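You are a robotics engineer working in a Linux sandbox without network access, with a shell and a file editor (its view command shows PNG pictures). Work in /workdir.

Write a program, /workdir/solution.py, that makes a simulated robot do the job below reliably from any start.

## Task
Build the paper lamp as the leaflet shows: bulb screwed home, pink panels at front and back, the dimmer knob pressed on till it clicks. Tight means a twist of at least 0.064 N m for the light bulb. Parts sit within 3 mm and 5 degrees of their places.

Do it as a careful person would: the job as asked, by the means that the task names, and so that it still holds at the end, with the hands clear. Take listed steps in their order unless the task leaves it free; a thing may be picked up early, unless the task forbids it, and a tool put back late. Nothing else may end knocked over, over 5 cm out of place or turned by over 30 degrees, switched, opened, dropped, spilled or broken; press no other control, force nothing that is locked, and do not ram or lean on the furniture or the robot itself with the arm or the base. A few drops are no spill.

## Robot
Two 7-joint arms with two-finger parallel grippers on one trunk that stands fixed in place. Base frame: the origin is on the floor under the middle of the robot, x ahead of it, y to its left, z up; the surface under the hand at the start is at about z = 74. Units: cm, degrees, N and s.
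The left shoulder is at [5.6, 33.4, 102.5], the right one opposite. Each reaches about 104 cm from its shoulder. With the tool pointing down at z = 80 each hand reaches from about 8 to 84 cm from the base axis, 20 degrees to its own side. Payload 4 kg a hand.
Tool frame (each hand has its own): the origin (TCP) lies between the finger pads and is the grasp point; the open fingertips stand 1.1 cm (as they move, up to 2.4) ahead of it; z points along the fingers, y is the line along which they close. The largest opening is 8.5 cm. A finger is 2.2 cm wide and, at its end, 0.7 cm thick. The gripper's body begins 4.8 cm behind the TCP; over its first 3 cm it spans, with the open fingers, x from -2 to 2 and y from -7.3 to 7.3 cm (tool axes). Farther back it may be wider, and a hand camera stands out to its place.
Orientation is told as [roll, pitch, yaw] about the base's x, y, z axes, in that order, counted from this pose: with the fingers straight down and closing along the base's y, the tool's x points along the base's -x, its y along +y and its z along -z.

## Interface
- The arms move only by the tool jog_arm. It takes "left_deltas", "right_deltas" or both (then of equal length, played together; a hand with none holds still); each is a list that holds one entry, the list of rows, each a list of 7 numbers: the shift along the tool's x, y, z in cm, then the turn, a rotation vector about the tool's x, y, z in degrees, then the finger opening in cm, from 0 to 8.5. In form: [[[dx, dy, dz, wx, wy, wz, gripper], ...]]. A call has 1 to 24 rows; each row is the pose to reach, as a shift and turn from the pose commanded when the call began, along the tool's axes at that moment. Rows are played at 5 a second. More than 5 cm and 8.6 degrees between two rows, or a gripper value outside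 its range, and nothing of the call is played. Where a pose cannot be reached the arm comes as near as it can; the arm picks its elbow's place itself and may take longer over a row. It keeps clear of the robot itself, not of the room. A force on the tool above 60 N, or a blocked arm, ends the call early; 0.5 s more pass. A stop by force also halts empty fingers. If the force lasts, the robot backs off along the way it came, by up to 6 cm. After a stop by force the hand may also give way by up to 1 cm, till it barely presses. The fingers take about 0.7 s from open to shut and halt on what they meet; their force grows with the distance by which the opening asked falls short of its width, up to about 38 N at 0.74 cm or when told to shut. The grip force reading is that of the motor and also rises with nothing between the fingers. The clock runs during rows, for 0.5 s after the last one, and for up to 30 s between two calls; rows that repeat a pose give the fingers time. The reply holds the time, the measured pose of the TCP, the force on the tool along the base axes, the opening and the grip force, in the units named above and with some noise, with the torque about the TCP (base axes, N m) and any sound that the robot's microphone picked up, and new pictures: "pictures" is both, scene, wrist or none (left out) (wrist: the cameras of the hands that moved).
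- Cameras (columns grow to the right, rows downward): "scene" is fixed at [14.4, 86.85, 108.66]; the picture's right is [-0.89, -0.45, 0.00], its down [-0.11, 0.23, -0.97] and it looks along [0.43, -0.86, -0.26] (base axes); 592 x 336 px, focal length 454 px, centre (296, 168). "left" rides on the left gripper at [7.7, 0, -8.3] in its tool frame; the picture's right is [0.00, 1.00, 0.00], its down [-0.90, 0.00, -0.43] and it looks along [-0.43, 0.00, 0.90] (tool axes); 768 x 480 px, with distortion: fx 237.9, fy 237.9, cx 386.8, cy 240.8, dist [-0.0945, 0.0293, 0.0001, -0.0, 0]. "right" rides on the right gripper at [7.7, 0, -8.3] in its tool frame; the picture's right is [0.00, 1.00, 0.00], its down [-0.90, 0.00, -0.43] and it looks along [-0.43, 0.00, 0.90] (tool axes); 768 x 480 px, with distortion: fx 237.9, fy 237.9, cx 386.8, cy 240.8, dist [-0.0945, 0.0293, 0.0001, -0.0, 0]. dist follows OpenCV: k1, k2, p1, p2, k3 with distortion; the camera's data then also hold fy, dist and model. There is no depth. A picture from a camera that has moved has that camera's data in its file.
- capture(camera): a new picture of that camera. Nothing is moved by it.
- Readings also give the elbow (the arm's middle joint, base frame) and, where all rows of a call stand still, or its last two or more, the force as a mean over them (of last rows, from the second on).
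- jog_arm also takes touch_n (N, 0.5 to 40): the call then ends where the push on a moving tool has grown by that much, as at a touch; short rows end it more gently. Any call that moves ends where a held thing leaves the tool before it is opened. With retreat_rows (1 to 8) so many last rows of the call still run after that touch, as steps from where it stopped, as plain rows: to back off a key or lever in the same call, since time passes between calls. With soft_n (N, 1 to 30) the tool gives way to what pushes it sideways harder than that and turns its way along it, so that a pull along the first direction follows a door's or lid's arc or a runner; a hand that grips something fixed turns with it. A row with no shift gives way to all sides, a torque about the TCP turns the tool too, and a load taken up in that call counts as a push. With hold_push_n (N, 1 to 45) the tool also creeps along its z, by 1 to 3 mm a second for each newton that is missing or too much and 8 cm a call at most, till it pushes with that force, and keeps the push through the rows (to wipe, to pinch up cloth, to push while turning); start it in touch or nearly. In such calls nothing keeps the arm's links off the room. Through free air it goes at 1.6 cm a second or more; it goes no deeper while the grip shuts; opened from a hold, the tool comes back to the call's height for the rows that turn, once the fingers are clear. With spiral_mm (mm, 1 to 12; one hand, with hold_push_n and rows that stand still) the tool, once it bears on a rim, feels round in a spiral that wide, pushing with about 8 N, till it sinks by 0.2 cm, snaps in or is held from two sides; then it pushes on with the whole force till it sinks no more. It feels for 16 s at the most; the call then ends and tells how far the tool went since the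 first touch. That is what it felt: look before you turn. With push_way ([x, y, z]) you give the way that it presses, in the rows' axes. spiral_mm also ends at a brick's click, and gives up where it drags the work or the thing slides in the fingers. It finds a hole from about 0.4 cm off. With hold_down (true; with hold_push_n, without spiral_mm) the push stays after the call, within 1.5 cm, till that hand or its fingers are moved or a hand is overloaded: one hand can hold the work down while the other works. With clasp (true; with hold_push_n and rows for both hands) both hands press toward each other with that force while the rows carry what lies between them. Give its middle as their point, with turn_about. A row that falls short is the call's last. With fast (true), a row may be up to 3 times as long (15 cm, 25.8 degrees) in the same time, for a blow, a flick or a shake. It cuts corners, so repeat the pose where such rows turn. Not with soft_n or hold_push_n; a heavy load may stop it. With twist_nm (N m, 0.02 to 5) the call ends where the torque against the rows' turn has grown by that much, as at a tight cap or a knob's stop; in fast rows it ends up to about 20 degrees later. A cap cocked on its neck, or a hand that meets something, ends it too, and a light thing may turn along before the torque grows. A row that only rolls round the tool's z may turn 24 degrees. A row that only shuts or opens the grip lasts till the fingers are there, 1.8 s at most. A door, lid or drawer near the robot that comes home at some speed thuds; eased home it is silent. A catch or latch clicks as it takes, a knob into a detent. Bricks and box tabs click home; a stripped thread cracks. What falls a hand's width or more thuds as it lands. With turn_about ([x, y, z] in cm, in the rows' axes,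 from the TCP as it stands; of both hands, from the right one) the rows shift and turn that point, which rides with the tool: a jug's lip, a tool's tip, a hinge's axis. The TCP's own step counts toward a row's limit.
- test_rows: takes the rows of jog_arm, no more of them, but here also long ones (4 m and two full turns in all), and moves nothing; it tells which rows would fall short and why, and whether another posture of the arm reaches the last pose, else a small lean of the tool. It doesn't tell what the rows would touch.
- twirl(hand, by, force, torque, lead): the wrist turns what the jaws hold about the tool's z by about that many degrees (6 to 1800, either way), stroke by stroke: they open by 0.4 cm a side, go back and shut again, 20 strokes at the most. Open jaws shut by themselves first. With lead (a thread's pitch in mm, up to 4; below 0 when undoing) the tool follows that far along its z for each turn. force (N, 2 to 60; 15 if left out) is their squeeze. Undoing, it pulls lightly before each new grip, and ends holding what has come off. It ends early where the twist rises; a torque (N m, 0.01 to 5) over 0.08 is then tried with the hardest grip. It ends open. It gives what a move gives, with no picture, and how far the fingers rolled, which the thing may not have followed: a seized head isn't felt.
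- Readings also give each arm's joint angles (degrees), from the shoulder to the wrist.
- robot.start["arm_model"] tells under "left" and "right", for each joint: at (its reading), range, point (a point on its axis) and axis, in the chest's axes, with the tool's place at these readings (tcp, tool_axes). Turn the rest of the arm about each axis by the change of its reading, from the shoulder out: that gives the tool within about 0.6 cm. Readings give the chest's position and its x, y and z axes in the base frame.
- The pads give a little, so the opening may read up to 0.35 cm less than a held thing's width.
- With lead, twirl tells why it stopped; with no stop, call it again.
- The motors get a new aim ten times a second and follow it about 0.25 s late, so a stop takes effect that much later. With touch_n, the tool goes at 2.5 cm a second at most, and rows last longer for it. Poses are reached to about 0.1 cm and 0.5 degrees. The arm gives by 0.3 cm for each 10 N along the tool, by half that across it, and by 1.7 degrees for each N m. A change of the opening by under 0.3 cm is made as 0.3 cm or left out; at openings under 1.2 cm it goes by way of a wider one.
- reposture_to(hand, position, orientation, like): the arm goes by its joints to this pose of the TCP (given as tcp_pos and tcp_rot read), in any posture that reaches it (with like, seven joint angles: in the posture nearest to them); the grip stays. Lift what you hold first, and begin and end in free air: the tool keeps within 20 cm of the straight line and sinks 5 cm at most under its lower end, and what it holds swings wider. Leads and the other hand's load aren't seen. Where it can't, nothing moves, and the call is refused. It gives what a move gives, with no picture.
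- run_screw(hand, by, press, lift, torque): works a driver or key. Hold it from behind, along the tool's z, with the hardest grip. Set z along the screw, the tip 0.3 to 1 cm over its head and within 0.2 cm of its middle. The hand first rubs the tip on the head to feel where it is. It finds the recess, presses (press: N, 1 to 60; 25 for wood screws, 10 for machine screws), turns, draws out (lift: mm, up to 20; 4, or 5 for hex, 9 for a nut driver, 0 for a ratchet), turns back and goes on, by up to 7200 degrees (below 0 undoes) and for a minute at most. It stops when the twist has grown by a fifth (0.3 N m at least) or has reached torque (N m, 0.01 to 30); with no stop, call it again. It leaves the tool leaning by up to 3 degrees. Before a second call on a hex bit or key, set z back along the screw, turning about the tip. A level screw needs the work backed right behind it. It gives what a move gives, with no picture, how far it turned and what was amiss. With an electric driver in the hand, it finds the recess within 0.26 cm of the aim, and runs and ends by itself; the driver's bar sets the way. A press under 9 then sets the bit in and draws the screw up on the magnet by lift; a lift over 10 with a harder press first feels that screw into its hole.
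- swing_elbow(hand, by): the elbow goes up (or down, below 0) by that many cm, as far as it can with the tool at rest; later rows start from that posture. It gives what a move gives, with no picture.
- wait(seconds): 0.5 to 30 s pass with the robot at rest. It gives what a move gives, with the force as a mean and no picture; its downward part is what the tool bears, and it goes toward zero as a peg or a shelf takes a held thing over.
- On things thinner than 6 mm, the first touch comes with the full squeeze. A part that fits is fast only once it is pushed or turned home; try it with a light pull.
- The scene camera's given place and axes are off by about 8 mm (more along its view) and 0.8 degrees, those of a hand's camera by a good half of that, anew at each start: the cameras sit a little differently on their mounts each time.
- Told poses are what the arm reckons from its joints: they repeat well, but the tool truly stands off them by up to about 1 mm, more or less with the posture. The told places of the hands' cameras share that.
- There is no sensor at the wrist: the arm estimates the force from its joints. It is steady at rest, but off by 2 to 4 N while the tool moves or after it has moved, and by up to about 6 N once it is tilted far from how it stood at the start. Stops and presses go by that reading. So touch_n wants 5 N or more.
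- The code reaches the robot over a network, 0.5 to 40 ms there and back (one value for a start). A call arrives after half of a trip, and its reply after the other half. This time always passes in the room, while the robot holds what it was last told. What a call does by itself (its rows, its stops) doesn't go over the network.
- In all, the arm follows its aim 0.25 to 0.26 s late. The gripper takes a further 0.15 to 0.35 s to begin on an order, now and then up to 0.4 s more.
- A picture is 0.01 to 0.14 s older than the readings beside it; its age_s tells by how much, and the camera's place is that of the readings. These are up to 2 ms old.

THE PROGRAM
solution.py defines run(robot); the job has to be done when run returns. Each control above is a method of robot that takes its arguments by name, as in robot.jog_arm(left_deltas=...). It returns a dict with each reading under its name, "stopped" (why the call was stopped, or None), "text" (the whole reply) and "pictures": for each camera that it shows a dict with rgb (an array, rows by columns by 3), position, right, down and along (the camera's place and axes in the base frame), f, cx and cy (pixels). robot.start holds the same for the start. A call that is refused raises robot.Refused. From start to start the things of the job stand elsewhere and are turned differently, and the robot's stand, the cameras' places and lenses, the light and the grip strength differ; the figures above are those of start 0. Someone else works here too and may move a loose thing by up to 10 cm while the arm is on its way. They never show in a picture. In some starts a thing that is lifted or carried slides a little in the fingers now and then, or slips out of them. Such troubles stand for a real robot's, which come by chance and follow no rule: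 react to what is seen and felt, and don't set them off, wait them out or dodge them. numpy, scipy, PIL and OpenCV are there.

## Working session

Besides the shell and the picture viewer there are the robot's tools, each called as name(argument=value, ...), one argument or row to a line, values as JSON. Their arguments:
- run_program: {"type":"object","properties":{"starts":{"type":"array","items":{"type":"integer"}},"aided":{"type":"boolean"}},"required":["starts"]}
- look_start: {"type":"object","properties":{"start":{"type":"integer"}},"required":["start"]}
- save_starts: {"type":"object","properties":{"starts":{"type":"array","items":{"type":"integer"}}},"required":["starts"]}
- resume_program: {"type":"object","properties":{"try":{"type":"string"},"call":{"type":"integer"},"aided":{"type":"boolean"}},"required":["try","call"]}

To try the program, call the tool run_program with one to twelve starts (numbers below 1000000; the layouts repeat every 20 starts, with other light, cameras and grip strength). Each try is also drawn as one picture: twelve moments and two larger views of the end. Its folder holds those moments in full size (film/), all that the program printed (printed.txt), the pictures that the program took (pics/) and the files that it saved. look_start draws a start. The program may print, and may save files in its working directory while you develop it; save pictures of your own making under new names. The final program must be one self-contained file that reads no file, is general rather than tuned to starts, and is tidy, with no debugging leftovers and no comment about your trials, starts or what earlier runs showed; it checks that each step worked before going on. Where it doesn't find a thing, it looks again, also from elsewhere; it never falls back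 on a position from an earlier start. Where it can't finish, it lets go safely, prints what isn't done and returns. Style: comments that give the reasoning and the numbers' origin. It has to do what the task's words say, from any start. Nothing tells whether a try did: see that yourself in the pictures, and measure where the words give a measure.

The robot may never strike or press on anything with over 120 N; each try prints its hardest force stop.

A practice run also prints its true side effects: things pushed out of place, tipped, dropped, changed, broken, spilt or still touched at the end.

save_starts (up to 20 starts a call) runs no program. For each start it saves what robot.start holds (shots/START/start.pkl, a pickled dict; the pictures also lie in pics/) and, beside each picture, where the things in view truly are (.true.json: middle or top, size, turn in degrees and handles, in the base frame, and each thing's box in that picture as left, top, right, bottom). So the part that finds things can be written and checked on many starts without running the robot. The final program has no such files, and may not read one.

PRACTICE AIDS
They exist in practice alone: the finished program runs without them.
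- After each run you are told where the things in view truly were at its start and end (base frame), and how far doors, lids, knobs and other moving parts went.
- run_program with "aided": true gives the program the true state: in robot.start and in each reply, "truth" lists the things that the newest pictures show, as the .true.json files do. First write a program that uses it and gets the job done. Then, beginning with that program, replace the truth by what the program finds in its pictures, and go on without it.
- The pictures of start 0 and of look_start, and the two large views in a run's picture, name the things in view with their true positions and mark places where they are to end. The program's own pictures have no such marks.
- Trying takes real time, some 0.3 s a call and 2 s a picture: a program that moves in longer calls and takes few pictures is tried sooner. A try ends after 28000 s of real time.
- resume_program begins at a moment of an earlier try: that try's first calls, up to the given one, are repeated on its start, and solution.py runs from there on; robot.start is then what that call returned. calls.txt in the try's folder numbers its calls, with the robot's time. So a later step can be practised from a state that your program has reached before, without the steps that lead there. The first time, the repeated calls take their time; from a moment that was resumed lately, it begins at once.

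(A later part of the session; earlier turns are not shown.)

```bash
cd /workdir && cat src/c_view.py src/d_find.py
```

```text
# --------------------------------------------------------------------------------- seeing

def ramp(value, zero, one):
    return np.clip((value - zero) / (one - zero), 0, 1)


def sample(image, pixels):
    """The image's values at a table of places (rows x columns x 2)."""
    return cv2.remap(image, pixels.astype(np.float32), None, cv2.INTER_LINEAR,
                     borderMode=cv2.BORDER_REPLICATE)


def materials(rgb):
    """How much each pixel looks like each material, from 0 to 1.

    Colours are taken as log ratios to the green table in the same picture, which removes the
    camera's cast and exposure. As (redder, bluer, brighter) the kit's materials lie at: dark
    wood (0.5, -0.1, -0.6), light wood (0.38, -0.16, 0.2), white (0.24, 0.14, 0.5), brass
    (0.5, -1.0, -0.3), pink (0.64, 0.22, -0.1), and the black gripper at (0.24, 0.12, -1.1).
    """
    smooth = cv2.GaussianBlur(rgb, (0, 0), 0.8)
    logs = np.log(smooth + 4)
    logs[..., 0] -= logs[..., 1]
    logs[..., 2] -= logs[..., 1]
    # Under any cast the table is the least red thing in the picture, and it fills a tenth of it
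    # or more. The black gripper is left out, since its ratios are mostly grain.
    lit = logs[::3, ::3].reshape(-1, 3)
    lit = lit[lit[:, 1] > np.percentile(lit[:, 1], 95) - 1.3]
    logs -= np.median(lit[lit[:, 0] < np.percentile(lit[:, 0], 1) + 0.12], axis=0)
    red, bright, blue = np.moveaxis(logs.astype(np.float32), -1, 0)
    # Where the red is burnt out, its ratio is too low; what is still yellowish there is wood.
    burnt = (smooth[..., 0] > 245) & (red < 0.38)
    yellowish = (smooth[burnt, 2] < 240) & (red[burnt] - blue[burnt] > 0.17)
    red[burnt], blue[burnt] = np.where(yellowish, 0.38, 0.24), np.where(yellowish, -0.16, 0.14)
    wood = ramp(red, 0.24, 0.33) * ramp(blue, -0.7, -0.5)
    return {"table": ramp(red, 0.18, 0.1) * ramp(blue, -0.45, -0.3),
            "dark": wood * ramp(bright - 2.5 * (red - 0.4) - 2 * np.maximum(blue, 0), -0.15, -0.4),
            "light": wood * ramp(bright - 2.5 * (red - 0.4), -0.55, -0.3) * ramp(blue, 0.02, -0.06),
            "white": ramp(red, 0.08, 0.16) * ramp(red, 0.4, 0.32) * ramp(blue, -0.08, 0.0)
            * ramp(bright, -0.5, -0.1),
            "brass": ramp(red, 0.1, 0.25) * ramp(blue, -0.4, -0.6),
            "pink": ramp(red, 0.45, 0.55) * ramp(blue, 0.0, 0.1) * ramp(bright, -0.9, -0.6)}


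class View:
    """One picture of a hand's camera, with the tool's pose and the hands that show in it."""

    def __init__(self, picture, tool, mount, hands):
        self.lens = picture["f"], picture["cx"], picture["cy"], picture["dist"]
        self.tool, self.pose, self.hands = tool, tool @ mount, hands
        self.rgb = picture["rgb"].astype(np.float32)
        self.looks = materials(self.rgb)

    def pixels(self, points):
        """Projects points that are given in the camera's frame."""
        f, cx, cy, (k1, k2, p1, p2, k3) = self.lens
        depth = np.maximum(points[..., 2], 0.01)
        x, y = points[..., 0] / depth, points[..., 1] / depth
        r = x * x + y * y
        scale = 1 + r * (k1 + r * (k2 + r * k3))
        return np.stack([f * (x * scale + 2 * p1 * x * y + p2 * (r + 2 * x * x)) + cx,
                         f * (y * scale + p1 * (r + 2 * y * y) + 2 * p2 * x * y) + cy], -1)

    def shows(self, points, things=()):
        """Which points lie in the picture and are hidden by neither a hand nor the things."""
        u, v = self.pixels(carry(inv(self.pose), points)).T
        seen = (np.minimum(u, v) > 5) & (u < self.rgb.shape[1] - 6) & (v < self.rgb.shape[0] - 6)
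        for thing in (*self.hands, *things):
            back = inv(thing.pose)
            eye, targets = carry(back, self.pose[:3, 3]), carry(back, points[seen])
            to_middle = thing.shape.middle - eye
            near = norm(np.cross(unit(targets - eye), to_middle), axis=1) < thing.shape.radius
            if near.any():
                seen[np.flatnonzero(seen)[near]] = ~thing.shape.blocks(eye, targets[near])
        return seen

    def share(self, material, points, things):
        """The share of the visible points that show the material, and how many are visible."""
        points = points[self.shows(points, things)]
        if not len(points):
            return 0.0, 0
        pixels = self.pixels(carry(inv(self.pose), points))
        return sample(self.looks[material], pixels[None]).mean(), len(points)

    def expects(self, thing, things):
        """The thing's edge samples that this view should show, as Shape.edges gives them."""
        pose = thing.pose
        edges = thing.shape.edges(carry(inv(pose), self.pose[:3, 3]))
        points, tangents, out = edges[:3]
        seen = self.shows(carry(pose, points + 0.06 * out), [t for t in things if t is not thing])
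        sight = unit(carry(inv(pose), self.pose[:3, 3]) - points)
        seen &= norm(np.cross(sight, tangents), axis=1) > 0.15      # not seen end on
        return [column[seen] for column in edges]

    def in_sight(self, thing, things):
        """The share of the thing's edges that this view should show."""
        whole = thing.shape.edges(carry(inv(thing.pose), self.pose[:3, 3]))[0]
        return len(self.expects(thing, things)[0]) / max(len(whole), 1)

    def match(self, thing, reach, things):
        """Looks for the thing's edges within `reach` pixels of where they should be. Gives the
        model's points, the pixels found, the edges' normals in the picture, which of them are
        clear edges of the right material, and how many samples were looked for."""
        points, tangents, out, darker, material = self.expects(thing, things)
        placed = inv(self.pose) @ thing.pose
        pixels = self.pixels(carry(placed, points))
        if not len(points):
            return points, pixels, pixels, darker, 0
        along = unit(self.pixels(carry(placed, points + 0.01 * tangents)) - pixels)
        across = along[:, ::-1] * (-1, 1)
        outward = self.pixels(carry(placed, points + 0.01 * out)) - pixels
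        across *= np.where((across * outward).sum(1) < 0, -1, 1)[:, None]

        steps = np.arange(-reach - 3, reach + 3.1, 0.5)
        lines = pixels[:, None] + steps[None, :, None] * across[:, None]
        colour = sum(sample(self.rgb, lines + k * along[:, None]) for k in (-1, 0, 1)) / 3
        slope = 2 * gaussian_filter1d(colour, 1.3, axis=1, order=1)
        strength = norm(slope, axis=2)
        like = np.zeros_like(strength)
        for name in set(material):
            like[material == name] = sample(self.looks[name], lines[material == name])
        if thing.shape in (PLINTH, FRAME, LID):     # glare can bleach their flat tops
            like = np.maximum(like, 0.35 * sample(self.looks["white"], lines))
        inner, outer = np.roll(like, 4, 1), np.roll(like, -4, 1)
        # The right edge is a near, strong one that has the part's material on its inner side.
        worth = np.sqrt(strength) * (0.2 + inner) * (1.3 - 0.7 * outer)
        worth *= np.exp(-0.5 * (steps / reach) ** 2) * (np.abs(steps) <= reach)
        worth *= (strength > np.roll(strength, 1, 1)) & (strength >= np.roll(strength, -1, 1))
        worth *= (strength > 2.5) & (~darker[:, None] | (slope.sum(2) < 0))
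        rows, best = np.arange(len(points)), np.maximum(worth.argmax(1), 1)
        before, peak, after = (strength[rows, best + k] for k in (-1, 0, 1))
        curve = np.minimum(before - 2 * peak + after, -1e-6)
        offset = steps[best] + 0.25 * (before - after) / curve      # the top of a parabola
        good = worth[rows, best] > 0
        # Grain makes faint edges everywhere; they help a fit along but prove nothing.
        telling = (inner[rows, best] > 0.2) & ((peak > 7) | (outer[rows, best] < 0.2))
        return (points[good], (pixels + offset[:, None] * across)[good], across[good],
                telling[good], len(points))


def align(pairs, place, spread, reaches, things):
    """Fits unknowns so that the edges of things fall on those in the pictures.

    `pairs` lists (view, thing); place(x) puts views and things where the unknowns say; `spread`
    is how far each unknown is expected to lie from zero. Returns the support: the share of the
    expected edges that were found, in the right colour, within a pixel of the fit.
    """
    x, spread = np.zeros(len(spread)), np.maximum(spread, 1e-4)

    def misses(guess, found):
        place(guess)
        return np.concatenate([
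            ((view.pixels(carry(inv(view.pose) @ thing.pose, points)) - pixels) * across).sum(1)
            for (view, thing), (points, pixels, across, *_) in zip(pairs, found)])

    for reach in reaches:
        place(x)
        found = [view.match(thing, reach, things) for view, thing in pairs]
        miss = misses(x, found)
        slopes = np.stack([misses(x + 1e-3 * way, found) - miss for way in np.eye(len(x))], 1) * 1e3
        step = np.zeros(len(x))
        for scale in np.geomspace(reach, max(0.4, reach / 5), 8):
            # Cauchy weights that narrow step by step, so that foreign edges lose their pull.
            weights = 2 / (1 + ((miss + slopes @ step) / scale) ** 2) / max(1, reach / 3)
            normal = slopes.T @ (slopes * weights[:, None]) + np.diag(spread ** -2.0)
            step = -np.linalg.solve(normal, slopes.T @ (weights * miss) + x / spread ** 2)
        x = x + step
    hits = (np.abs(misses(x, found)) < 1) & np.concatenate([entry[3] for entry in found])
    return hits.sum() / max(sum(entry[4] for entry in found), 15)


def with_riders(thing, things):
    return [thing] + [t for t in things if t.carrier is thing and t.stands_true]


def fit(views, thing, things, spread, pivot=None):
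    """Moves a thing to where the views show it, and returns the support. `spread` is along and
    about the axes of `pivot`, which is the thing's own pose unless given. A narrow search is
    preferred to a wide one, which can be caught by shading or by the thing's neighbours."""
    pivot = thing.pose if pivot is None else pivot
    rest = inv(pivot) @ thing.pose
    pairs = list(itertools.product(views, with_riders(thing, things)))

    def place(six):
        thing.pose = pivot @ to_pose(six) @ rest

    fits = [(align(pairs, place, spread, reaches, things), thing.local, bonus)
            for reaches, bonus in (((4, 2, 2), 0.08), ((12, 6, 3, 2, 2), 0))]
    support, thing.local, _ = max(fits, key=lambda entry: entry[0] + entry[2])
    return support


def starts_about(pose, distance):
    """The pose and four beside it: a fit can be caught by a thing's lower edges for its upper."""
    return [pose] + [pose @ shift(*distance * way) for way in (*np.eye(2), *-np.eye(2))]


def fit_from(starts, views, thing, things, spread, pivot=None):
    """Fits a thing from one pose after another, leaves it at the best fit and returns that
    support. The likeliest start comes first; a later one must win by more than the noise."""
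    best, local = 0.0, thing.local
    for thing.pose in starts:
        support = fit(views, thing, things, spread, pivot)
        if support > best + 0.03:
            best, local = support, thing.local
        if best > 0.9:
            break
    thing.local = local
    return best


def anchor(view, thing, things):
    """Moves a view so that it shows a thing where that is taken to be, and returns the support.
    This removes what the two arms disagree by: up to 0.25 cm and half a degree."""
    pivot = thing.pose
    rest = inv(pivot) @ view.pose

    def place(six):
        view.pose = pivot @ to_pose(six) @ rest

    pairs = [(view, t) for t in with_riders(thing, things)]
    return align(pairs, place, (0.3, 0.3, 0.2, 0.3, 0.3, 0.6), (6, 3, 2, 2), things)


# -------------------------------------------------------------------------------- finding

CELL = 0.4                                  # the maps' grid: the knob is six cells wide
WORK_AREA = ((20, 86), (-58, 58))           # what the arms reach of the table
ON_TABLE = (1.0, 1.0, 0.05, 0.1, 0.1, 6.0)  # how far a thing that rests flat may be off a guess
FOUND = 0.55    # the support that tells a thing from a look-alike; a clear view gives 0.8 to 1
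GLIMPSED = 0.3  # the support that tells it is still where it was, even if half of it is in shade

# How each loose thing rests on the table: its pose there, the height at which it shows its
# footprint, the turns that make a difference, and its colour. The bulb lies on globe and cap.
RESTS = {PLINTH: (shift(z=PLINTH_THICK), PLINTH_THICK, range(0, 360, 6), "dark"),
         LEAFLET: (turn(y=27), 0.0, range(-40, 41, 4), "white"),
         HOLDER: (shift(z=HOLDER_THICK), HOLDER_THICK, range(0, 360, 5), "light"),
         RACK: (shift(z=RACK_THICK), RACK_THICK, range(0, 180, 6), "light"),
         FRAME: (shift(), FRAME_THICK, range(0, 90, 6), "dark"),
         LID: (shift(z=LID_LIP), 1.0, range(0, 90, 8), "light"),
         BULB: (shift(z=GLOBE) @ turn(y=78), GLOBE, range(0, 360, 15), "white"),
         KNOB: (shift(), 1.2, range(1), "brass")}
# All the colours that each thing shows.
COLOURS = {**{shape: {rest[3]} for shape, rest in RESTS.items()},
           POST: {"dark"}, LID: {"light", "dark"}, PANEL: {"light", "white", "pink"},
           LEAFLET: {"dark", "light", "white", "brass"}}


def evidence(views, colour, height, things):
    """A map of the plane at a height: 1 where it shows the colour, -1 where it is bare.

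    A cell is bare if any view sees the table through it; a tall thing in front can hide the
    colour from some views, but one that sees it is enough."""
    xs, ys = (np.arange(*span, CELL) for span in WORK_AREA)
    points = np.stack(np.meshgrid(xs, ys, [height]), -1)[:, :, 0]
    coloured, bare = np.zeros((2, *points.shape[:2]), np.float32)
    for view in views:
        pixels = view.pixels(carry(inv(view.pose), points))
        seen = view.shows(points.reshape(-1, 3), things).reshape(bare.shape)
        bare = np.maximum(bare, seen * sample(view.looks["table"], pixels))
        coloured = np.maximum(coloured, seen * sample(view.looks[colour], pixels))
    return coloured * (1 - bare) - bare


def guesses(shape, views, table, things, count=6):
    """The places on the table at which the shape's footprint, with a bare ring around it,
    matches the views best."""
    rest, height, angles, colour = RESTS[shape]
    seen = evidence(views, colour, table + height, things)
    half = int((norm(carry(rest, shape.corners)[:, :2], axis=1).max() + 2) / CELL)
    steps = np.arange(-half, half + 1) * CELL
    floor = np.stack(np.meshgrid(steps, steps, [-1.0]), -1).reshape(-1, 3)
    inside = shape.blocks(carry(inv(rest), 1e4 * UP), carry(inv(rest), floor))
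    inside = inside.reshape(len(steps), -1).astype(np.float32)
    ring = cv2.dilate(inside, np.ones((7, 7))) - inside
    kernel = inside / inside.sum() - 0.7 * ring / ring.sum()
    turns = (cv2.getRotationMatrix2D((half, half), -angle, 1) for angle in angles)
    scores = np.array([cv2.filter2D(seen, -1, cv2.warpAffine(kernel, turned, kernel.shape),
                                    borderType=cv2.BORDER_REPLICATE) for turned in turns])
    for _ in range(count):
        index, row, column = np.unravel_index(scores.argmax(), scores.shape)
        if scores[index, row, column] < 0.45:       # a clear view scores 1.7
            return
        place = shift(WORK_AREA[0][0] + column * CELL, WORK_AREA[1][0] + row * CELL, table)
        yield place @ turn(z=angles[index]), scores[index, row, column]
        alike = np.abs((np.array(angles) - angles[index] + 180) % 360 - 180) < 40
        scores[alike, max(0, row - 6):row + 7, max(0, column - 6):column + 7] = 0


def best_views(views, thing, things):
    """The two views that show most of the thing's edges, and from near; the better one last."""
    def worth(view):
        return len(view.expects(thing, things)[0]) / norm(view.pose[:3, 3] - thing.pose[:3, 3])
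    return sorted(views, key=worth)[-2:]


def confirm(thing, views, things, spread=ON_TABLE):
    """Tells whether the views show a thing about where it is taken to be, and refines that."""
    before, views = thing.pose, best_views(views, thing, things)
    if min(fit([view], thing, things, spread, shift(*before[:3, 3])) for view in views) < FOUND:
        thing.pose = before
        return False
    return True


def pinkness(panel, views, things):
    """The share of pink in what the views show of a panel's paper."""
    paper = carry(panel.pose, list(itertools.product((-3, -1, 1, 3), (0,), np.arange(3, 12.6))))
    others = [thing for thing in things if thing is not panel]
    pink = count = 0
    for view in views:
        if abs(unit(view.pose[:3, 3] - paper[0]) @ panel.pose[:3, 1]) > 0.2:    # not edge on
            share, seen = view.share("pink", paper, others)
            pink, count = pink + share * seen, count + seen
    return pink / max(count, 5)


def agreement(thing, views, things, spread):
    """The mean support for a thing's pose in all the views that show it."""
    pose, supports = thing.pose, []
    for view in views:
        supports.append(fit([view], thing, things, spread, shift(*pose[:3, 3])))
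        thing.pose = pose
    return np.average(supports, weights=[view.in_sight(thing, things) for view in views])


def locate(thing, views, table, things, spread=ON_TABLE):
    """Searches the table for a thing, and tells whether a view shows it clearly; if not, it stays
    where it was. Between several such fits all the views decide, since in one of them a finger
    can hide just what tells a thing's two ends apart."""
    others = [t for t in things if thing not in (t, t.carrier)]
    # What stands on the plinth hides some of its footprint and edges.
    clear = 0.6 if thing.shape is PLINTH and len(others) < len(things) - 1 else 1.0
    # White patches of the leaflet can pass for three quarters of a bulb.
    least = 0.78 if thing.shape is BULB else FOUND
    panels = [t for t in things if t.carrier is thing and thing.shape is RACK]
    rest, best = RESTS[thing.shape][0], (0.0, thing.carrier, thing.local)
    thing.carrier = None
    for place, score in guesses(thing.shape, views, table, others):
        thing.pose = place @ rest
        starts = [start @ rest for start in starts_about(place, spread[0])]
        # One view at a time, since the two arms can disagree by a pixel or two.
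        for view in best_views(views, thing, things):
            support = fit_from(starts, [view], thing, things, spread, pivot=place)
            merit = (support * min(score / clear / 1.2, 1)
                     * ramp(view.in_sight(thing, things) / clear, 0.2, 0.55))
            if panels:      # the kit's box has the rack's colour, but nothing pink in it
                merit *= ramp(max(pinkness(panel, views, things) for panel in panels), 0, 0.3)
            if merit >= least:
                merit += 2 * agreement(thing, views, things, spread)
                best = max(best, (merit, None, thing.pose), key=lambda entry: entry[0])
    merit, thing.carrier, thing.local = best
    return merit > 0


def fullness(shape, views, grid, things):
    """How much the views agree that the shape fills each of the points, from -1 to 1. Colour that
    a known thing behind could account for says little; a wrong colour in one view outweighs it."""
    colours, votes, voters = COLOURS[shape], np.zeros(len(grid)), np.ones(len(grid))
    alike = [thing for thing in things if COLOURS[thing.shape] & colours]
    alive = np.arange(len(grid))
    for view in views:
        seen = alive[view.shows(grid[alive], things)]
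        eye = view.pose[:3, 3]
        column, row = view.pixels(carry(inv(view.pose), grid[seen])).round().astype(int).T
        # Widened by two pixels, which the views can disagree by.
        like = cv2.dilate(np.max([view.looks[colour] for colour in colours], 0), np.ones((4, 4)))
        green = cv2.erode((view.looks["table"] > 0.5).astype(np.uint8), np.ones((9, 9)))
        table = cv2.fillConvexPoly(0 * green, cv2.convexHull(cv2.findNonZero(green)), 1)
        unexplained = view.shows(eye + 3 * (grid[seen] - eye), alike)
        votes[seen] += np.where(like[row, column] < 0.3, -4,
                                table[row, column] * np.where(unexplained, 1, 0.2))
        voters[seen] += 1
        alive = alive[votes[alive] > -5]
    value = np.clip(votes / voters, -1, 1)
    for thing in things:
        value[alive[thing.gap(grid[alive]) < 0]] = -1
    return value


def filled_poses(shape, views, spot, table, things):
    """Poses of a fallen shape near a spot, the likeliest first. They are drawn at random and
    bettered until the shape's edges lie in space that looks filled."""
    rng, cell = np.random.default_rng(), 0.5
    size, corner = (112, 112, 38), np.r_[spot[:2] - 56 * cell, table]
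    grid = corner + cell * np.indices(size).reshape(3, -1).T
    value = fullness(shape, views, grid, things)
    edges = np.vstack([solid.points for solid in shape.solids[:len(shape.outlined) or None]])
    edges = 0.95 * (rng.permutation(edges)[:80] - shape.middle)

    def score(places, turns):
        points = places[:, None] + edges @ turns.as_matrix().transpose(0, 2, 1)
        return map_coordinates(value.reshape(size), np.moveaxis(points - corner, -1, 0) / cell,
                               order=1, mode="grid-constant", cval=-1).mean(1)

    weights = np.maximum(value, 1e-3) ** 3
    places = rng.choice(grid, 20000, p=weights / weights.sum())
    # Posts and panels land any way up, the other parts nearly as they rest on the table.
    rest, tumble = (RESTS[shape][0], 0.1) if shape in RESTS else (np.eye(4), 2.0)
    turns = (Rotation.from_rotvec(rng.uniform(0, 2 * np.pi, (len(places), 1)) * UP)
             * Rotation.from_rotvec(rng.normal(0, tumble, places.shape))
             * Rotation.from_matrix(rest[:3, :3]))
    scores = score(places, turns)
    for count, step in zip(np.geomspace(2000, 60, 70).astype(int), np.geomspace(1.5, 0.1, 70)):
        kept = np.argsort(-scores)[:count]
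        places, turns, scores = places[kept], turns[kept], scores[kept]
        new_places = places + rng.normal(0, step, (count, 3))
        new_turns = Rotation.from_rotvec(rng.normal(0, step / shape.radius, (count, 3))) * turns
        new_scores = score(new_places, new_turns)
        better = new_scores > scores
        places[better], scores[better] = new_places[better], new_scores[better]
        turns = Rotation.from_quat(np.where(better[:, None], new_turns.as_quat(), turns.as_quat()))
    for index in np.argsort(-scores)[::6]:
        pose = shift(*places[index]) @ turn(*turns[index].as_rotvec(degrees=True))
        if shape not in RESTS and pose[2, 2] < 0:       # their two ends are alike
            pose = pose @ turn(x=180)
        yield pose @ shift(*-shape.middle)


def poses_in_slot(slot):
    """How a part may stand that has dropped onto its slot: in it, maybe slid along it, or on its
    rim, where a panel leans on its neighbour by about 25 degrees."""
    return [slot @ shift(slide, 0, height) @ turn(x=tilt)
            for height, tilt in ((0, 0), (RACK_DEPTH, 0), (RACK_DEPTH, 25), (RACK_DEPTH, -25))
            for slide in (0, -0.8, 0.8)]


def locate_among(poses, thing, views, things, least=FOUND):
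    """Tells whether the views together show a thing, which may stand or lean anyhow, near one
    of the poses. If they do not, it stays where it was taken to be."""
    before = thing.carrier, thing.local
    thing.pass_to(None)
    found = fit_from(poses, views, thing, things, (0.7, 0.7, 0.7, 8, 8, 8)) >= least
    if not found:
        thing.carrier, thing.local = before
    return found
```

```bash
cd /workdir && cat src/e_hand.py
```

```text
# --------------------------------------------------------------------------------- moving

ROW_CM, ROW_DEGREES = 4.5, 8.3      # just inside what jog_arm allows between two rows
MARGIN = 1.5    # kept from all things on the way, for the errors of their places and the arm's lag
SLIDE = 3.7     # the pads cover this much of a post or panel, so it can slide that far and be held
MOST_TILT = 64      # with the hand any flatter, its wrist and forearm come near the table
SHOULDER = np.array([6.1, 33.6, 102.5])     # these sizes are from the robot's arm model
UPPER_ARM, FOREARM = 42.0, 31.5
ARM = UPPER_ARM + FOREARM - 1.2     # the elbow is never quite straight


def to_swing(pose, near):
    """A tool pose as position, swing of the fingers from straight down, and twist about them.
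    The twist follows the last joint, so it is counted on through whole turns, from `near`."""
    up = -pose[:3, 2]
    swing = unit(np.cross(UP, up)) * np.degrees(np.arccos(np.clip(up[2], -1, 1)))
    twist = heading(turn(*-swing) @ pose @ turn(y=180))
    return np.r_[pose[:3, 3], swing[:2], near + (twist - near + 180) % 360 - 180]


def from_swing(six):
    return shift(*six[:3]) @ turn(*six[3:5]) @ turn(z=six[5]) @ turn(y=180)


def between(start, goal, step):
    """Poses from one swing form to another, at most `step` cm and a row's turn apart."""
    count = int(max(norm((goal - start)[:3]) / step, norm((goal - start)[3:]) / ROW_DEGREES)) + 1
    while True:
        poses = [from_swing(six) for six in np.linspace(start, goal, count + 1)]
        if all(angle_between(a, b) <= ROW_DEGREES for a, b in zip(poses, poses[1:])):
            return poses[1:]
        count += 1


class Hand:
    """One arm with its gripper and camera."""

    def __init__(self, bench, name):
        self.bench, self.name = bench, name
        self.side = 1 if name == "left" else -1
        self.shoulder = SHOULDER * (1, self.side, 1)
        self.home = tool_pose((46, 38 * self.side, 104), yaw=120 * self.side)
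        self.asked, self.held, self.view = 8.5, None, None
        told, camera = bench.state["pictures"][name], np.eye(4)
        camera[:3] = np.transpose([told[key] for key in ("right", "down", "along", "position")])
        self.mount = to_pose(to_six(inv(self.pose) @ camera))

    def reading(self, key):
        return self.bench.state[f"{self.name}_{key}"]

    @property
    def pose(self):
        return tool_pose(self.reading("tcp_pos"), *self.reading("tcp_rot"))

    @property
    def swing(self):
        bend, roll = self.reading("joint angles")[5:]
        return self.swing_at(self.pose, roll if bend > 0 else None)

    @property
    def other(self):
        return next(hand for hand in self.bench.hands if hand is not self)

    @property
    def load(self):
        return self.held and (self.held, self.held.local)

    def body(self, pose=None):
        shape = hand_shape(min(self.reading("opening"), 8.5))
        return Thing("hand", shape, self.pose if pose is None else pose)

    def look(self):
        """A new view. After a move the arm still creeps by up to 0.1 cm, so it rests first."""
        self.bench.do("wait", seconds=0.5)
        picture = self.bench.robot.capture(camera=self.name)["pictures"][self.name]
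        self.view = View(picture, self.pose, self.mount, [hand.body() for hand in self.bench.hands])
        return self.view

    def imagine(self, pose, bodies):
        """A view from another pose, good for telling what it would show."""
        view = copy.copy(self.view)
        view.pose, view.hands = pose @ self.mount, bodies
        return view

    def aiming(self, target, azimuth, tilt, distance, twist):
        """The tool's pose that has the camera `distance` from a target, on the side of `azimuth`
        and `tilt` from overhead. The target then shows well clear of the fingers."""
        out = turn(z=azimuth)[:3, 0]
        pose = from_swing(np.r_[0, 0, 0, tilt * np.cross(UP, out)[:2], twist])
        pose[:3, 3] = target - distance * pose[:3, 2] - pose[:3, :3] @ self.mount[:3, 3]
        return pose

    def stretch(self, pose):
        return norm(carry(pose, (0, 0, -WRIST)) - self.shoulder)

    def forearm(self, pose):
        """Elbow and wrist for a tool pose. The arm keeps its elbow up and some 30 degrees out."""
        wrist, length = carry(pose, (0, 0, -WRIST)), self.stretch(pose)
        line = (wrist - self.shoulder) / length
        along = min((UPPER_ARM ** 2 - FOREARM ** 2 + length ** 2) / (2 * length), UPPER_ARM)
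        out = turn(*-30 * self.side * line)[:3, :3] @ unit(UP - line * line[2])
        return self.shoulder + along * line + np.sqrt(UPPER_ARM ** 2 - along ** 2) * out, wrist

    def wrist_angles(self, pose):
        """The last two joints' angles at a tool pose; their ranges are 117 and 175 either way."""
        elbow, wrist = self.forearm(pose)
        x, y, z = unit(wrist - elbow) @ pose[:3, :3]
        return np.degrees([np.arccos(z), np.arctan2(-self.side * y, x)])

    def swing_at(self, pose, roll=None):
        """A pose in swing form. With the last joint at zero the twist is about 150 degrees."""
        roll = self.wrist_angles(pose)[1] if roll is None else roll
        return to_swing(pose, self.side * (150 - roll))

    def strain(self, pose):
        """How awkward a pose is for the arm: 0 is easy, 3 is near its limits. These are the
        joints' ranges, the straight wrist, the trunk, the other arm's side, and a wrist so near
        and high that the upper arm passes the vertical, which spins the shoulder round."""
        bend, roll = np.abs(self.wrist_angles(pose))
        tilt, stretch, wrist = 180 - lean(pose), self.stretch(pose), carry(pose, (0, 0, -WRIST))
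        overhead = norm(wrist - self.shoulder - UPPER_ARM * UP) - FOREARM
        if (tilt > MOST_TILT or roll > 160 or not 22 < bend < 114 or stretch > ARM - 0.7
                or overhead < 1.5):
            return np.inf
        excess = ((roll - 110) / 30, (bend - 95) / 10, (40 - bend) / 12, (stretch - 64) / 5,
                  (42 - stretch) / 5, (28 - wrist[0]) / 4, (5 - self.side * wrist[1]) / 12,
                  (8 - overhead) / 4)
        return tilt / 40 + roll / 300 + np.maximum(excess, 0).sum()

    def balls(self, poses, opening=None, load=None):
        """The hand and forearm at each of the poses, as the middles and radii of balls. A load
        (thing, its pose in the tool's frame) counts as part of the hand."""
        balls = hand_balls(self.reading("opening") if opening is None else opening)
        if load:
            outline = load[0].shape.outline
            points = carry(load[1], outline[::len(outline) // 120 + 1])
            balls = np.vstack([balls, np.c_[points, np.zeros(len(points))]])
        middles = [np.vstack([carry(pose, balls[:, :3]), np.linspace(*self.forearm(pose), 5)])
                   for pose in poses]
        return np.array(middles), np.r_[balls[:, 3], np.full(5, 5.5)]

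    def gaps(self, poses, opening=None, leave_out=(), load=None):
        """How near the hand, at any of the poses, comes to the table and to each thing."""
        middles, radii = self.balls(poses, opening, load)
        things = [t for t in self.bench.things if t not in (*leave_out, load and load[0])]
        return np.array([(middles[..., 2] - radii).min() - self.bench.table]
                        + [(thing.gap(middles) - radii).min() for thing in things])

    def gap_to_other(self, poses, other_pose=None):
        mine, my_radii = self.balls(poses, load=self.load)
        theirs, radii = self.other.balls([self.other.pose if other_pose is None else other_pose],
                                         load=self.other.load)
        distances = cdist(mine.reshape(-1, 3), theirs[0]) - radii
        return (distances.min(1) - np.tile(my_radii, len(poses))).min()

    def rows(self, poses):
        """The poses as rows of a call, their rotation vectors kept free of jumps."""
        back, rows, last = inv(self.pose), [], np.zeros(3)
        for pose in poses:
            six = to_six(back @ pose)
            last = min((six[3:], six[3:] - 360 * unit(six[3:])), key=lambda way: norm(way - last))
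            rows.append([*map(float, six[:3]), *map(float, last), float(self.asked)])
        return {f"{self.name}_deltas": [rows]}

    def reaches(self, path):
        """Asks the robot whether the arm can follow the path from where it is."""
        if max(map(self.stretch, path)) > ARM + 0.5:
            return False
        picks = np.unique(np.linspace(0, len(path) - 1, 24).round().astype(int))
        try:
            answer = self.bench.robot.test_rows(**self.rows([path[i] for i in picks]))
        except self.bench.robot.Refused:
            return False
        return not any("fall short" in key for key in answer)

    def follow(self, path, **stops):
        """Plays the path and tells whether it ran to its end."""
        for first in range(0, len(path), 20):
            # Each call goes on from the pose commanded last, which the measured one can miss
            # by a millimetre; so its rows are taken relative to the path itself.
            amiss = self.pose @ inv(path[first - 1]) if first else np.eye(4)
            rows = self.rows([amiss @ pose for pose in path[first:first + 20]])
            stopped = self.bench.do("jog_arm", **rows, **stops)["stopped"]
            if self.held and not self.held.kind.is_gripped(self.reading("opening")):
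                name = self.held.name
                self.let_loose()
                raise Setback(f"the {name} slipped out of the fingers")
            if stopped:
                return False
        return True

    def line(self, goal, step=ROW_CM, **stops):
        start = self.swing
        return self.follow(between(start, to_swing(goal, start[5]), step), **stops)

    def lower(self, depth, step, touch):
        """Goes straight down in rows of `step` cm, and tells whether it met nothing. The arm
        stops 0.25 s late, so shorter rows make a softer touch."""
        return depth < 0.05 or self.line(raised(self.pose, -depth), step, touch_n=touch)

    def settle(self, goal, within=0.05, point=(0, 0, 0)):
        """Goes to a pose and corrects what the joints' friction leaves, as seen at `point`."""
        for _ in range(6):
            self.line(goal)
            if norm(carry(self.pose, point) - carry(goal, point)) < within:
                break

    def grip(self, opening):
        self.asked = opening
        self.follow([self.pose])

    def let_loose(self):
        self.held.pass_to(None)
        self.held = None

    def route(self, start, goal, opening=None, load=None, mind_other=False):
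        """The shortest clear way between two tool poses that goes up, across and down, maybe
        backing out first, or by a bend. It is kept as low as may be, for the arm's reach."""
        goal = self.swing_at(goal)
        aside = np.r_[unit(np.cross(goal[:3] - start[:3], UP)), 0, 0, 0]
        ways = []
        for back, height in itertools.product((0, 7), min(start[2], goal[2]) + np.arange(0, 36, 2)):
            out = start - np.r_[back * from_swing(start)[:3, 2], 0, 0, 0]
            rise, drop = out.copy(), goal.copy()
            rise[2], drop[2] = max(out[2], height), max(goal[2], height)
            for share, bend in ((0, 0), *itertools.product((0.15, 0.85), (-14, -7, 7, 14))):
                via = rise + share * (drop - rise) + bend * aside
                corners = [start, out, rise, via, drop, goal]
                legs = [(a, b) for a, b in zip(corners, corners[1:]) if norm(b - a) > 0.01]
                ways.append((sum(norm((b - a)[:3]) for a, b in legs) + 5 * bool(bend) + back, legs))

        def gaps(poses):
            """As the load is held, and as if it had slid down by all but the margin."""
            return np.array([self.gaps([raised(pose, -sag) for pose in poses], opening, load=load)
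                             for sag in ((0, SLIDE - MARGIN) if load else (0,))])

        # A way need not be roomier than its own ends are.
        needed = np.minimum(MARGIN, gaps([from_swing(start), from_swing(goal)]) - 0.2)
        apart = self.room_for_other()

        @functools.cache
        def is_clear(a, b):
            poses = between(np.array(a), np.array(b), 1.5)
            return (self.stretch(poses[-1]) <= ARM and (gaps(poses) >= needed).all()
                    and not (mind_other and self.gap_to_other(poses) < apart))

        for _, legs in sorted(ways, key=lambda way: way[0]):
            if all(is_clear(tuple(a), tuple(b)) for a, b in legs[-1:] + legs[:-1]):
                # A corner is held for a row, so that the lagging arm does not cut it.
                return [pose for a, b in legs for pose in (*between(a, b, ROW_CM), from_swing(b))]
        return None

    def room_for_other(self):
        """The gap to keep to the other arm: 3 cm, unless they are nearer than that already."""
        return min(3, self.gap_to_other([self.pose]) - 0.3)

    def travel(self, goal, push=True):
        """Goes to a pose by a clear way, and tells whether there was one. With `push` the other
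        hand makes room; without, the way leads round it."""
        if not push and self.gap_to_other([goal]) < 3:
            return False
        path = self.route(self.swing, goal, load=self.load, mind_other=not push)
        if path is None:
            return False
        if path and not (self.has_room(path, push) and self.follow(path)):
            return False
        if norm(self.pose[:3, 3] - goal[:3, 3]) > 0.25:
            self.line(goal)
        return True

    def has_room(self, path, push=True):
        """Whether the arm can follow the path; with `push`, if need be after the other hand has
        gone home."""
        if self.gap_to_other(path) > self.room_for_other() - 0.1 and self.reaches(path):
            return True
        return (push and not self.other.held and not self.other.is_home()
                and self.other.travel(self.other.home, push=False) and self.has_room(path, False))

    def is_home(self):
        return norm(self.pose[:3, 3] - self.home[:3, 3]) < 2

    def take_working_posture(self):
        """The arms start in all sorts of postures; this is the one that `forearm` describes."""
        height = max(self.pose[2, 3], 104)      # above the kit even after the 5 cm it may sink
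        self.line(raised(self.pose, height - self.pose[2, 3]))
        self.bench.do("reposture_to", hand=self.name, position=[45, 26 * self.side, 104],
                      orientation=[0, 0, 0], like=[-35, 30, -65, 88, 28, 85, 145])

    def unwind(self):
        """Puts the arm back in its working posture if the shoulder has wound up toward its stop,
        or the wrist has passed through straight and now bends the other way."""
        joints = self.reading("joint angles")
        if abs(joints[0]) > 110 or joints[1] < 0 or joints[5] < 0:
            for hand in (self.other, self):
                hand.travel(hand.home)
            with contextlib.suppress(self.bench.robot.Refused):
                self.take_working_posture()
```

```bash
cd /workdir && sed -n 1,380p src/f_job.py
```

```text
# ------------------------------------------------------------------------------- handling

APPROACH = 7.0      # a grasp is come at in a straight line from this far above
LIFT = RACK_DEPTH + SLIDE       # takes a part out of the deepest slot even if it slides
# Where to try next if a part does not go in, as poses in its seat's frame; the clearance is
# about 0.1 cm. The tenons guide a panel along its width, so it is only tried across and askew.
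PECKS = [shift(*radius * turn(z=first + angle)[:2, 0])
         for radius, first in ((0.11, 0), (0.15, 45), (0.24, 0), (0.3, 45))
         for angle in (0, 180, 90, 270)]
PANEL_PECKS = [shift(y=y) @ turn(z=angle)
               for angle in (0, 0.7, -0.7) for y in (0.1, -0.1, 0.2, -0.2, 0)]


class Kind:
    """How one kind of part is handled.

    width, opening, squeeze: what the gripper reads on it, opens to, and is asked to shut to.
    entry: how far above its seat it meets the mouth. turns: the ways round in which it fits.
    grasps: poses of the tool in the part's frame; makeshifts: more of them, less safe or less
    handy. play: how far it may be off in the fingers, along and about the tool's axes; flat pads
    leave it only the plane between them, but for the camera's error.
    """

    def __init__(self, shape, width, opening, squeeze, entry, turns, grasps, makeshifts=(),
                 play=(0.5, 0.07, 0.5, 0.5, 6, 0.2), pecks=PECKS):
        self.shape, self.width, self.opening, self.squeeze = shape, width, opening, squeeze
        self.entry, self.turns, self.play, self.pecks = entry, turns, play, pecks
        self.grasps = [(grasp, 0) for grasp in grasps] + [(grasp, 3) for grasp in makeshifts]

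    def is_gripped(self, opening):
        return (self.width + self.squeeze) / 2 < opening < self.width + 0.35


def above(pose, distance):
    """A tool pose moved upward in the plane between its pads, so that a part slides out."""
    closing = pose[:3, 1]
    return shift(*distance * unit(UP - closing * closing[2])) @ pose


def every(degrees):
    return [turn(z=angle) for angle in range(0, 360, degrees)]


def either_end(poses):
    """The poses in a post's frame, and the same counted from its other end."""
    return poses + [shift(z=POST_BODY) @ turn(x=180) @ pose for pose in poses]


def grasps_at(point, ahead, spin, pitches):
    """Grasps that have a point of the part on the tool's axis, `ahead` of the TCP."""
    return [spun @ tool_pose(point, pitch=pitch) @ shift(z=-ahead)
            for spun in every(spin) for pitch in pitches]


def tip_grasps(y, height, width, spin, pitches):
    """Grasps whose fingertips, 2.2 cm wide, reach down to a height and no farther."""
    return [grasp for pitch in pitches for grasp in grasps_at(
        (0, y, height + 1.1 * abs(np.sin(np.radians(pitch)))), fingertip(width), spin, [pitch])]


# The glass gets about 20 N, the rest the full grip. A lying bulb or a fallen post is taken at a
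# slant, so that the hand is at a slant too, and not level, when the part is upright. In a tight
# spot the pads may take the globe high, or askew by as much as its neck tapers.
BULBS = Kind(BULB, 3.4, 4.8, 3.1, 0.9, every(30),
             grasps_at((0, 0, 0), 1.25, 45, (0, 30, -30, -38, -48, 53, 63, 78, -78)),
             [turn(*skew * RESTS[BULB][0][2, :3]) @ grasp for skew in (0, -22, 22)
              for grasp in grasps_at((0, 0, 0), 1.7, 180, (63, 78, 90, -48, -63, -78, -90))],
             (0.4, 0.05, 0.4, 5, 8, 5))
KNOBS = Kind(KNOB, 2.55, 4.2, 0, 0.85, every(45), tip_grasps(0, 0.3, 2.55, 30, [0]))
POSTS = Kind(POST, 2.0, 3.3, 0, TENON, either_end(every(90)),
             grasps_at((0, 0, 13.3), 0, 90, (0, -12, -25, -38)),
             either_end(grasps_at((0, 0, 11.5), 2.4, 90, (-38, -45, -55, 45, 55))
                        + [grasp for z in (7.5, 10, 12.8)
                           for grasp in grasps_at((0, 0, z), 1.75, 90, (-90, 90))]))
PANELS = Kind(PANEL, 0.4, 2.8, 0, POST_BODY, every(180),
              grasps_at((0, 0, 12.6), 0, 180, (15, 0, -12, -25, -38)), pecks=PANEL_PECKS)
FRAMES = Kind(FRAME, 2.6, 4.6, 0, TENON, every(90),
              [grasp for y in (-5.3, 5.3) for grasp in tip_grasps(y, 0.2, 2.6, 90, (0, -10, -20))],
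              play=(0.5, 0.05, 0.5, 2, 6, 0.5))
LIDS = Kind(LID, 2.16, 4.2, 0, LID_LIP, every(90), tip_grasps(0, 0.7, 2.2, 30, (0, -15, -30)),
            play=(0.3, 0.05, 0.3, 2, 6, 6))


class Part(Thing):
    def __init__(self, name, kind, local=None, carrier=None):
        super().__init__(name, kind.shape, local, carrier)
        self.kind = kind


class Transfer:
    """Takes one part to a seat. That is given in the frame of `base`, or else is a place on the
    table."""

    def __init__(self, bench, part, seat, base=None):
        self.bench, self.part, self.kind = bench, part, part.kind
        self.place = Thing("seat", part.shape, seat, base)
        self.hand, self.grasp, self.origin = None, None, copy.copy(part)
        # The height at which the part is just clear of the lamp: a panel has to pass between the
        # tenons before it meets the grooves. It comes in higher by as much as it may have slid.
        self.clear = self.kind.entry + (TENON if self.kind is PANELS else 0)
        self.hover = self.clear + (SLIDE if self.kind in (POSTS, PANELS) else 2.5)
        self.turns = self.kind.turns if base else [turn()]

    def over_seat(self, height, offset=shift()):
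        """The tool's pose that has the held part this high over its seat."""
        return self.place.pose @ shift(z=height) @ offset @ inv(self.part.local)

    def effort(self, hand, pose, rise):
        """What speaks against coming down to a pose from `rise` above: strain and crowding."""
        strain = max(hand.strain(pose), hand.strain(above(pose, rise)))
        if strain == np.inf:
            return strain
        way = [above(pose, height) for height in np.linspace(0, rise, 5)]
        gaps = np.minimum(hand.gaps(way, self.kind.opening, [self.part]),
                          hand.gaps([pose], self.kind.width, [self.part]))
        return strain + 3 * np.maximum(0, 1.2 - gaps[1:]).sum() if gaps.min() > 0.05 else np.inf

    def options(self):
        """The hands, grasps and turns of the part that might do, the easiest first."""
        options = []
        for hand, (grasp, risk) in itertools.product(self.bench.hands, self.kind.grasps):
            taking = risk + self.effort(hand, self.part.pose @ grasp, APPROACH)
            for turned in self.turns if taking < np.inf else ():
                put = self.place.pose @ turned @ grasp
                # The other hand looks from its side, and sees best along the closing direction.
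                setting = self.effort(hand, put, self.hover) + 1.5 * put[0, 1] ** 2
                if setting < np.inf:
                    options.append((taking + setting, hand, grasp, turned))
        return sorted(options, key=lambda option: option[0])

    def plan(self, limit=np.inf):
        """Chooses the easiest option whose whole way is clear and within the arm's reach, and
        tells whether there is one with an effort under the limit."""
        for effort, hand, grasp, turned in self.options()[:40]:
            if effort > limit:
                break
            take, put = self.part.pose @ grasp, self.place.pose @ turned @ grasp
            there = hand.route(hand.swing, above(take, APPROACH), self.kind.opening)
            onward = hand.route(hand.swing_at(above(take, LIFT)), raised(put, self.hover),
                                self.kind.width, (self.part, inv(grasp)))
            if there is not None and onward is not None:
                if hand.has_room([*there, take, take, *onward, put, put]):
                    self.hand, self.grasp = hand, turned @ grasp
                    self.part.local = self.part.local @ inv(turned)
                    return True
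        return False

    def look_at_part(self):
        """Measures the part again from near, since it may have been moved. Posts and panels show
        badly from above, so they are measured by what they stand in, if by anything."""
        part, things = self.part, self.bench.things
        seen = part.carrier if self.kind in (POSTS, PANELS) else part
        if seen:
            before = seen.pose
            spread = (0.5, 0.5, 0.1, 4, 4, 0) if seen.carrier else ON_TABLE
            support = fit([self.hand.look()], seen, things, spread, shift(*before[:3, 3]))
            if support < GLIMPSED or norm((seen.pose - before)[:3, 3]) > 1.5:
                seen.pose = before
                raise Setback(f"the {seen.name} is not where it was")

    def pick(self):
        hand, part = self.hand, self.part
        hand.grip(self.kind.opening)
        if not hand.travel(above(part.pose @ self.grasp, APPROACH)):
            raise Setback(f"the hand did not get to the {part.name}")
        for high, low in ((APPROACH, APPROACH / 2), (APPROACH / 2, 0)):
            self.look_at_part()
            goal = part.pose @ self.grasp
            hand.line(above(goal, high))
            if not hand.line(above(goal, low), 0.5, touch_n=8):
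                raise Setback(f"the hand met something over the {part.name}")
        hand.settle(goal, 0.1)
        hand.grip(self.kind.squeeze)
        if not self.kind.is_gripped(hand.reading("opening")):
            raise Setback(f"the fingers missed the {part.name}")
        self.origin = copy.copy(part)
        part.carrier, part.local, part.stands_true, hand.held = hand, inv(self.grasp), False, part
        hand.line(above(hand.pose, LIFT), 0.7)

    def gauge(self):
        """Measures the lamp, and the part in the fingers, in the same pictures. The part may have
        turned between the pads or slid down, which a fit finds only from a start near it."""
        hand, part, held = self.hand, self.part, self.part.local
        views = self.bench.view_lamp(hand)
        if self.kind is BULBS:
            # The globe hides the neck from the hand's own camera, so that it takes two views
            # from the side to tell how the bulb leans.
            self.bench.watch(hand, part, [self.over_seat(0)], elsewhere=True)
            views += self.bench.view_lamp(hand)[1:]
        scene = views, part, self.bench.things, self.kind.play, hand.pose
        fit_from([hand.pose @ turn(y=angle) @ held
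                  for angle in (0, 6, -6, 12, -12, 20, -20, 30, -30, 42, -42)], *scene)
        slid = [raised(part.pose, -length) for length in (0, 0.6, 1.2, 1.8, 2.4, 3.0, -0.6)]
        if fit_from(slid, *scene) < GLIMPSED:
            part.local = held
        if self.kind is BULBS:      # it is round, so a turn about its axis is only the fit's noise
            part.local = part.local @ turn(z=-heading(inv(held) @ part.local))

    def height(self):
        return self.part.pose[2, 3] - self.place.pose[2, 3]

    def come_over_seat(self, height):
        """Brings the part over its seat by a clear way, and the other hand to watch it."""
        hand, seated, name = self.hand, self.over_seat(0), self.part.name
        room = hand.gaps([seated], leave_out=[self.part]).min()
        if 180 - lean(seated) > MOST_TILT + 6 or room < -0.3:
            raise Setback(f"the {name} has slid too far in the fingers")
        if not hand.travel(self.over_seat(height)):
            raise Setback(f"the hand did not get to the lamp with the {name}")
        self.bench.watch(hand, self.part, [seated])

    def insert(self):
        """Lowers the part to just over the mouth of its seat and then into it, measuring before
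        each move. Where it lands on a rim instead, it is lifted and tried again, after the second
        time a little aside: sliding it over the rim would drag the lamp along."""
        hand, entry = self.hand, self.kind.entry
        self.come_over_seat(self.hover)
        for count, offset in enumerate([shift()] * 3 + self.kind.pecks):
            if count % 4 == 3 and self.kind is not PANELS:      # a panel only shows face on
                self.bench.watch(hand, self.part, [self.over_seat(0)], elsewhere=True)
            before = self.over_seat(0)
            self.gauge()
            change = to_six(inv(before) @ self.over_seat(0))
            if norm(change[:3]) > 1 or norm(change[3:]) > 8:
                self.come_over_seat(self.clear + 2)
            height = max(self.height(), entry + 0.5)
            hand.settle(self.over_seat(height, offset), point=self.part.local[:3, 3])
            if height > entry + 1:
                if hand.lower(height - entry - 0.5, 0.3, 6):
                    continue
            elif self.sink():
                return
            hand.line(raised(hand.pose, max(0.6, entry + 0.6 - self.height())), 1.0)
        raise Setback(f"the {self.part.name} does not go into its seat")

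    def sink(self):
        """Lowers the part from just over the mouth, and tells whether it is in."""
        hand, entry = self.hand, self.kind.entry
        if self.kind is PANELS:
            # A corner that catches on a post turns the panel in the fingers, with little force.
            # So any touch is a miss, and the panel is looked at when 1 cm deep in its grooves.
            if not hand.lower(self.height() - entry + 1, 0.15, 6):
                return False
            self.gauge()
            if self.height() > entry - 0.6 or lean(self.part.pose) > 2.5:
                return False
            hand.lower(self.height() - 1, 0.5, 6)
        # A part that only just meets the rim is guided in by its chamfer, under a second push.
        for touch in (6, 8):
            hand.lower(self.height() + 0.3, 0.15, touch)
            if self.height() < 0.3:
                return True
        # A panel that seems to stop just short of the bottom has slid down in the fingers.
        return self.kind is PANELS and self.height() < 1.5

    def release(self):
        self.hand.let_loose()
        self.hand.grip(self.kind.opening)
        self.hand.line(above(self.hand.pose, APPROACH), 1.5)

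    def is_seated(self):
        """Whether the part, as last measured, is within the task's 3 mm and 5 degrees, with half
        that again for the measuring; it then counts as part of the lamp. The bulb may still
        lean, as it stands loose."""
        off = to_six(inv(self.place.pose) @ self.part.pose) / (2.5 if self.kind is BULBS else 1)
        if norm(off[:3]) > 0.45 or norm(off[3:]) > 5:
            return False
        self.part.carrier, self.part.local = self.place.carrier, self.place.local
        self.part.stands_true = self.kind in (POSTS, FRAMES)
        return True

    def check(self):
        """Measures the part where it has come to rest, if in doubt from a second side too."""
        part, bench = self.part, self.bench
        for again in (False, True):
            part.carrier, part.local = self.place.carrier, self.place.local
            if again:
                bench.watch(self.hand, part, [], elsewhere=True)
            support = fit(bench.view_lamp(self.hand), part, bench.things, (0.3, 0.3, 0.4, 2, 2, 2))
            if support > GLIMPSED and self.is_seated():
                return
        raise Setback(f"the {part.name} does not sit right")

    def set_down(self, pose):
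        """Lowers the held part to a pose until it touches, and lets go; on the rim of a slot it
        is tried a little aside. If there is no way to the pose, it goes down where it is."""
        hand, high = self.hand, RACK_DEPTH + MARGIN
        if hand.travel(raised(pose, high) @ inv(self.part.local)):
            for offset in [shift(), *PECKS]:
                hand.line(raised(pose @ offset, high) @ inv(self.part.local), 1.0)
                if hand.lower(high + 0.3, 0.2, 5) or self.part.pose[2, 3] < pose[2, 3] + 1:
                    break
        else:
            hand.lower(hand.pose[2, 3] - self.bench.table, 0.3, 5)
        self.release()

    def back_off(self):
        """Leaves the hand empty and clear; a part that it holds goes back where it was."""
        hand = self.hand
        if hand and hand.held:
            with contextlib.suppress(Setback):      # if it slips out now, it is looked for anyway
                hand.line(raised(hand.pose, 1.0))
                return self.set_down(self.origin.pose)
        if hand:
            hand.grip(self.kind.opening)
            hand.line(above(hand.pose, 4.0), 1.5)


# ------------------------------------------------------------------------------------ job

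# Where the left hand looks from (x, y, pitch), the right one opposite; 104 cm clears the kit.
LOOKOUTS = ((40, 36, 0), (60, 28, -10), (42, 16, 0), (56, 44, -15), (60, 15, -20), (32, 26, 10))
# Views of the socket for calibration (toward the shoulder, up, tilt, twist). Twists and
# distances that differ tell the camera's place from the plinth's. The low one keeps the whole
# hand over the plinth, so it is safe before anything else is known.
CALIBRATION = ((7, 21, 22, 140), (7, 21, 22, 70), (6, 21, 35, 0), (0, 9, 8, 0))
BULB_LOOSE, BULB_HOME = 5.55, 4.75      # the globe's middle over the plinth


class Bench:
    """The robot, and what is known of the things on the table."""

    def __init__(self, robot):
        self.robot, self.state, self.heard = robot, robot.start, ""
        self.table, self.things, self.views = TABLE_Z, [], []
        self.hands = [Hand(self, "left"), Hand(self, "right")]
        self.plinth = Thing("plinth", PLINTH)
        self.holder, self.rack = Thing("post holder", HOLDER), Thing("panel rack", RACK)
        self.posts = [Part("post", POSTS, shift(x), self.holder) for x in HOLDER_SLOTS]
        self.panels = [Part("panel", PANELS, shift(x, 0, -RACK_DEPTH) @ turn(z=90), self.rack)
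                       for x in RACK_SLOTS]
        self.frame, self.lid = Part("top frame", FRAMES), Part("lid", LIDS)
        self.bulb, self.knob = Part("bulb", BULBS), Part("knob", KNOBS)

    def do(self, control, **arguments):
        self.state = getattr(self.robot, control)(**arguments)
        lines = self.state["text"].splitlines()
        self.heard += "".join(line for line in lines if line.startswith("heard"))
        return self.state

    def look_from(self, lookout):
        x, y, pitch = lookout
        for hand in self.hands:
            pose = tool_pose((x, y * hand.side, 104), pitch=pitch)
            if not hand.held and hand.travel(pose, push=False):
                self.views = self.views[-5:] + [hand.look()]

    def search(self, thing, found):
        """Looks from one place after another until `found` says that the views show the thing."""
        for lookout in LOOKOUTS:
            if self.views and found():
                return
            self.look_from(lookout)
        if not found():
            raise Unfinished(f"the {thing.name} is nowhere to be seen")

    def find(self, thing, riders=(), spread=ON_TABLE):
        known = self.things + [t for t in (thing, *riders) if t not in self.things]
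        self.search(thing, lambda: (thing is self.bulb and self.bulb_in_holder(known))
                    or locate(thing, self.views, self.table, known, spread))
        self.things = known

    def bulb_in_holder(self, things):
        before = self.bulb.carrier, self.bulb.local
        self.bulb.carrier, self.bulb.local = self.holder, shift(BULB_SLOT, 0, 2.95)
        views = best_views(self.views, self.bulb, things)
        globe = carry(self.bulb.pose, list(itertools.product((-0.7, 0.7), repeat=3)))
        others = [thing for thing in things if thing is not self.bulb]
        if min(view.share("white", globe, others)[0] for view in views) > 0.6:
            if fit(views, self.bulb, things, (0.3, 0.3, 0.2, 3, 3, 0)) > FOUND:
                return True
        self.bulb.carrier, self.bulb.local = before
        return False

    def calibrate(self, hand):
        """Finds where the hand's camera truly sits. Gives the views if they agree on it."""
        socket = self.plinth.pose[:3, 3]
        back = unit((hand.shoulder - socket) * (1, 1, 0))
        views = []
        for aside, height, tilt, twist in CALIBRATION:
```

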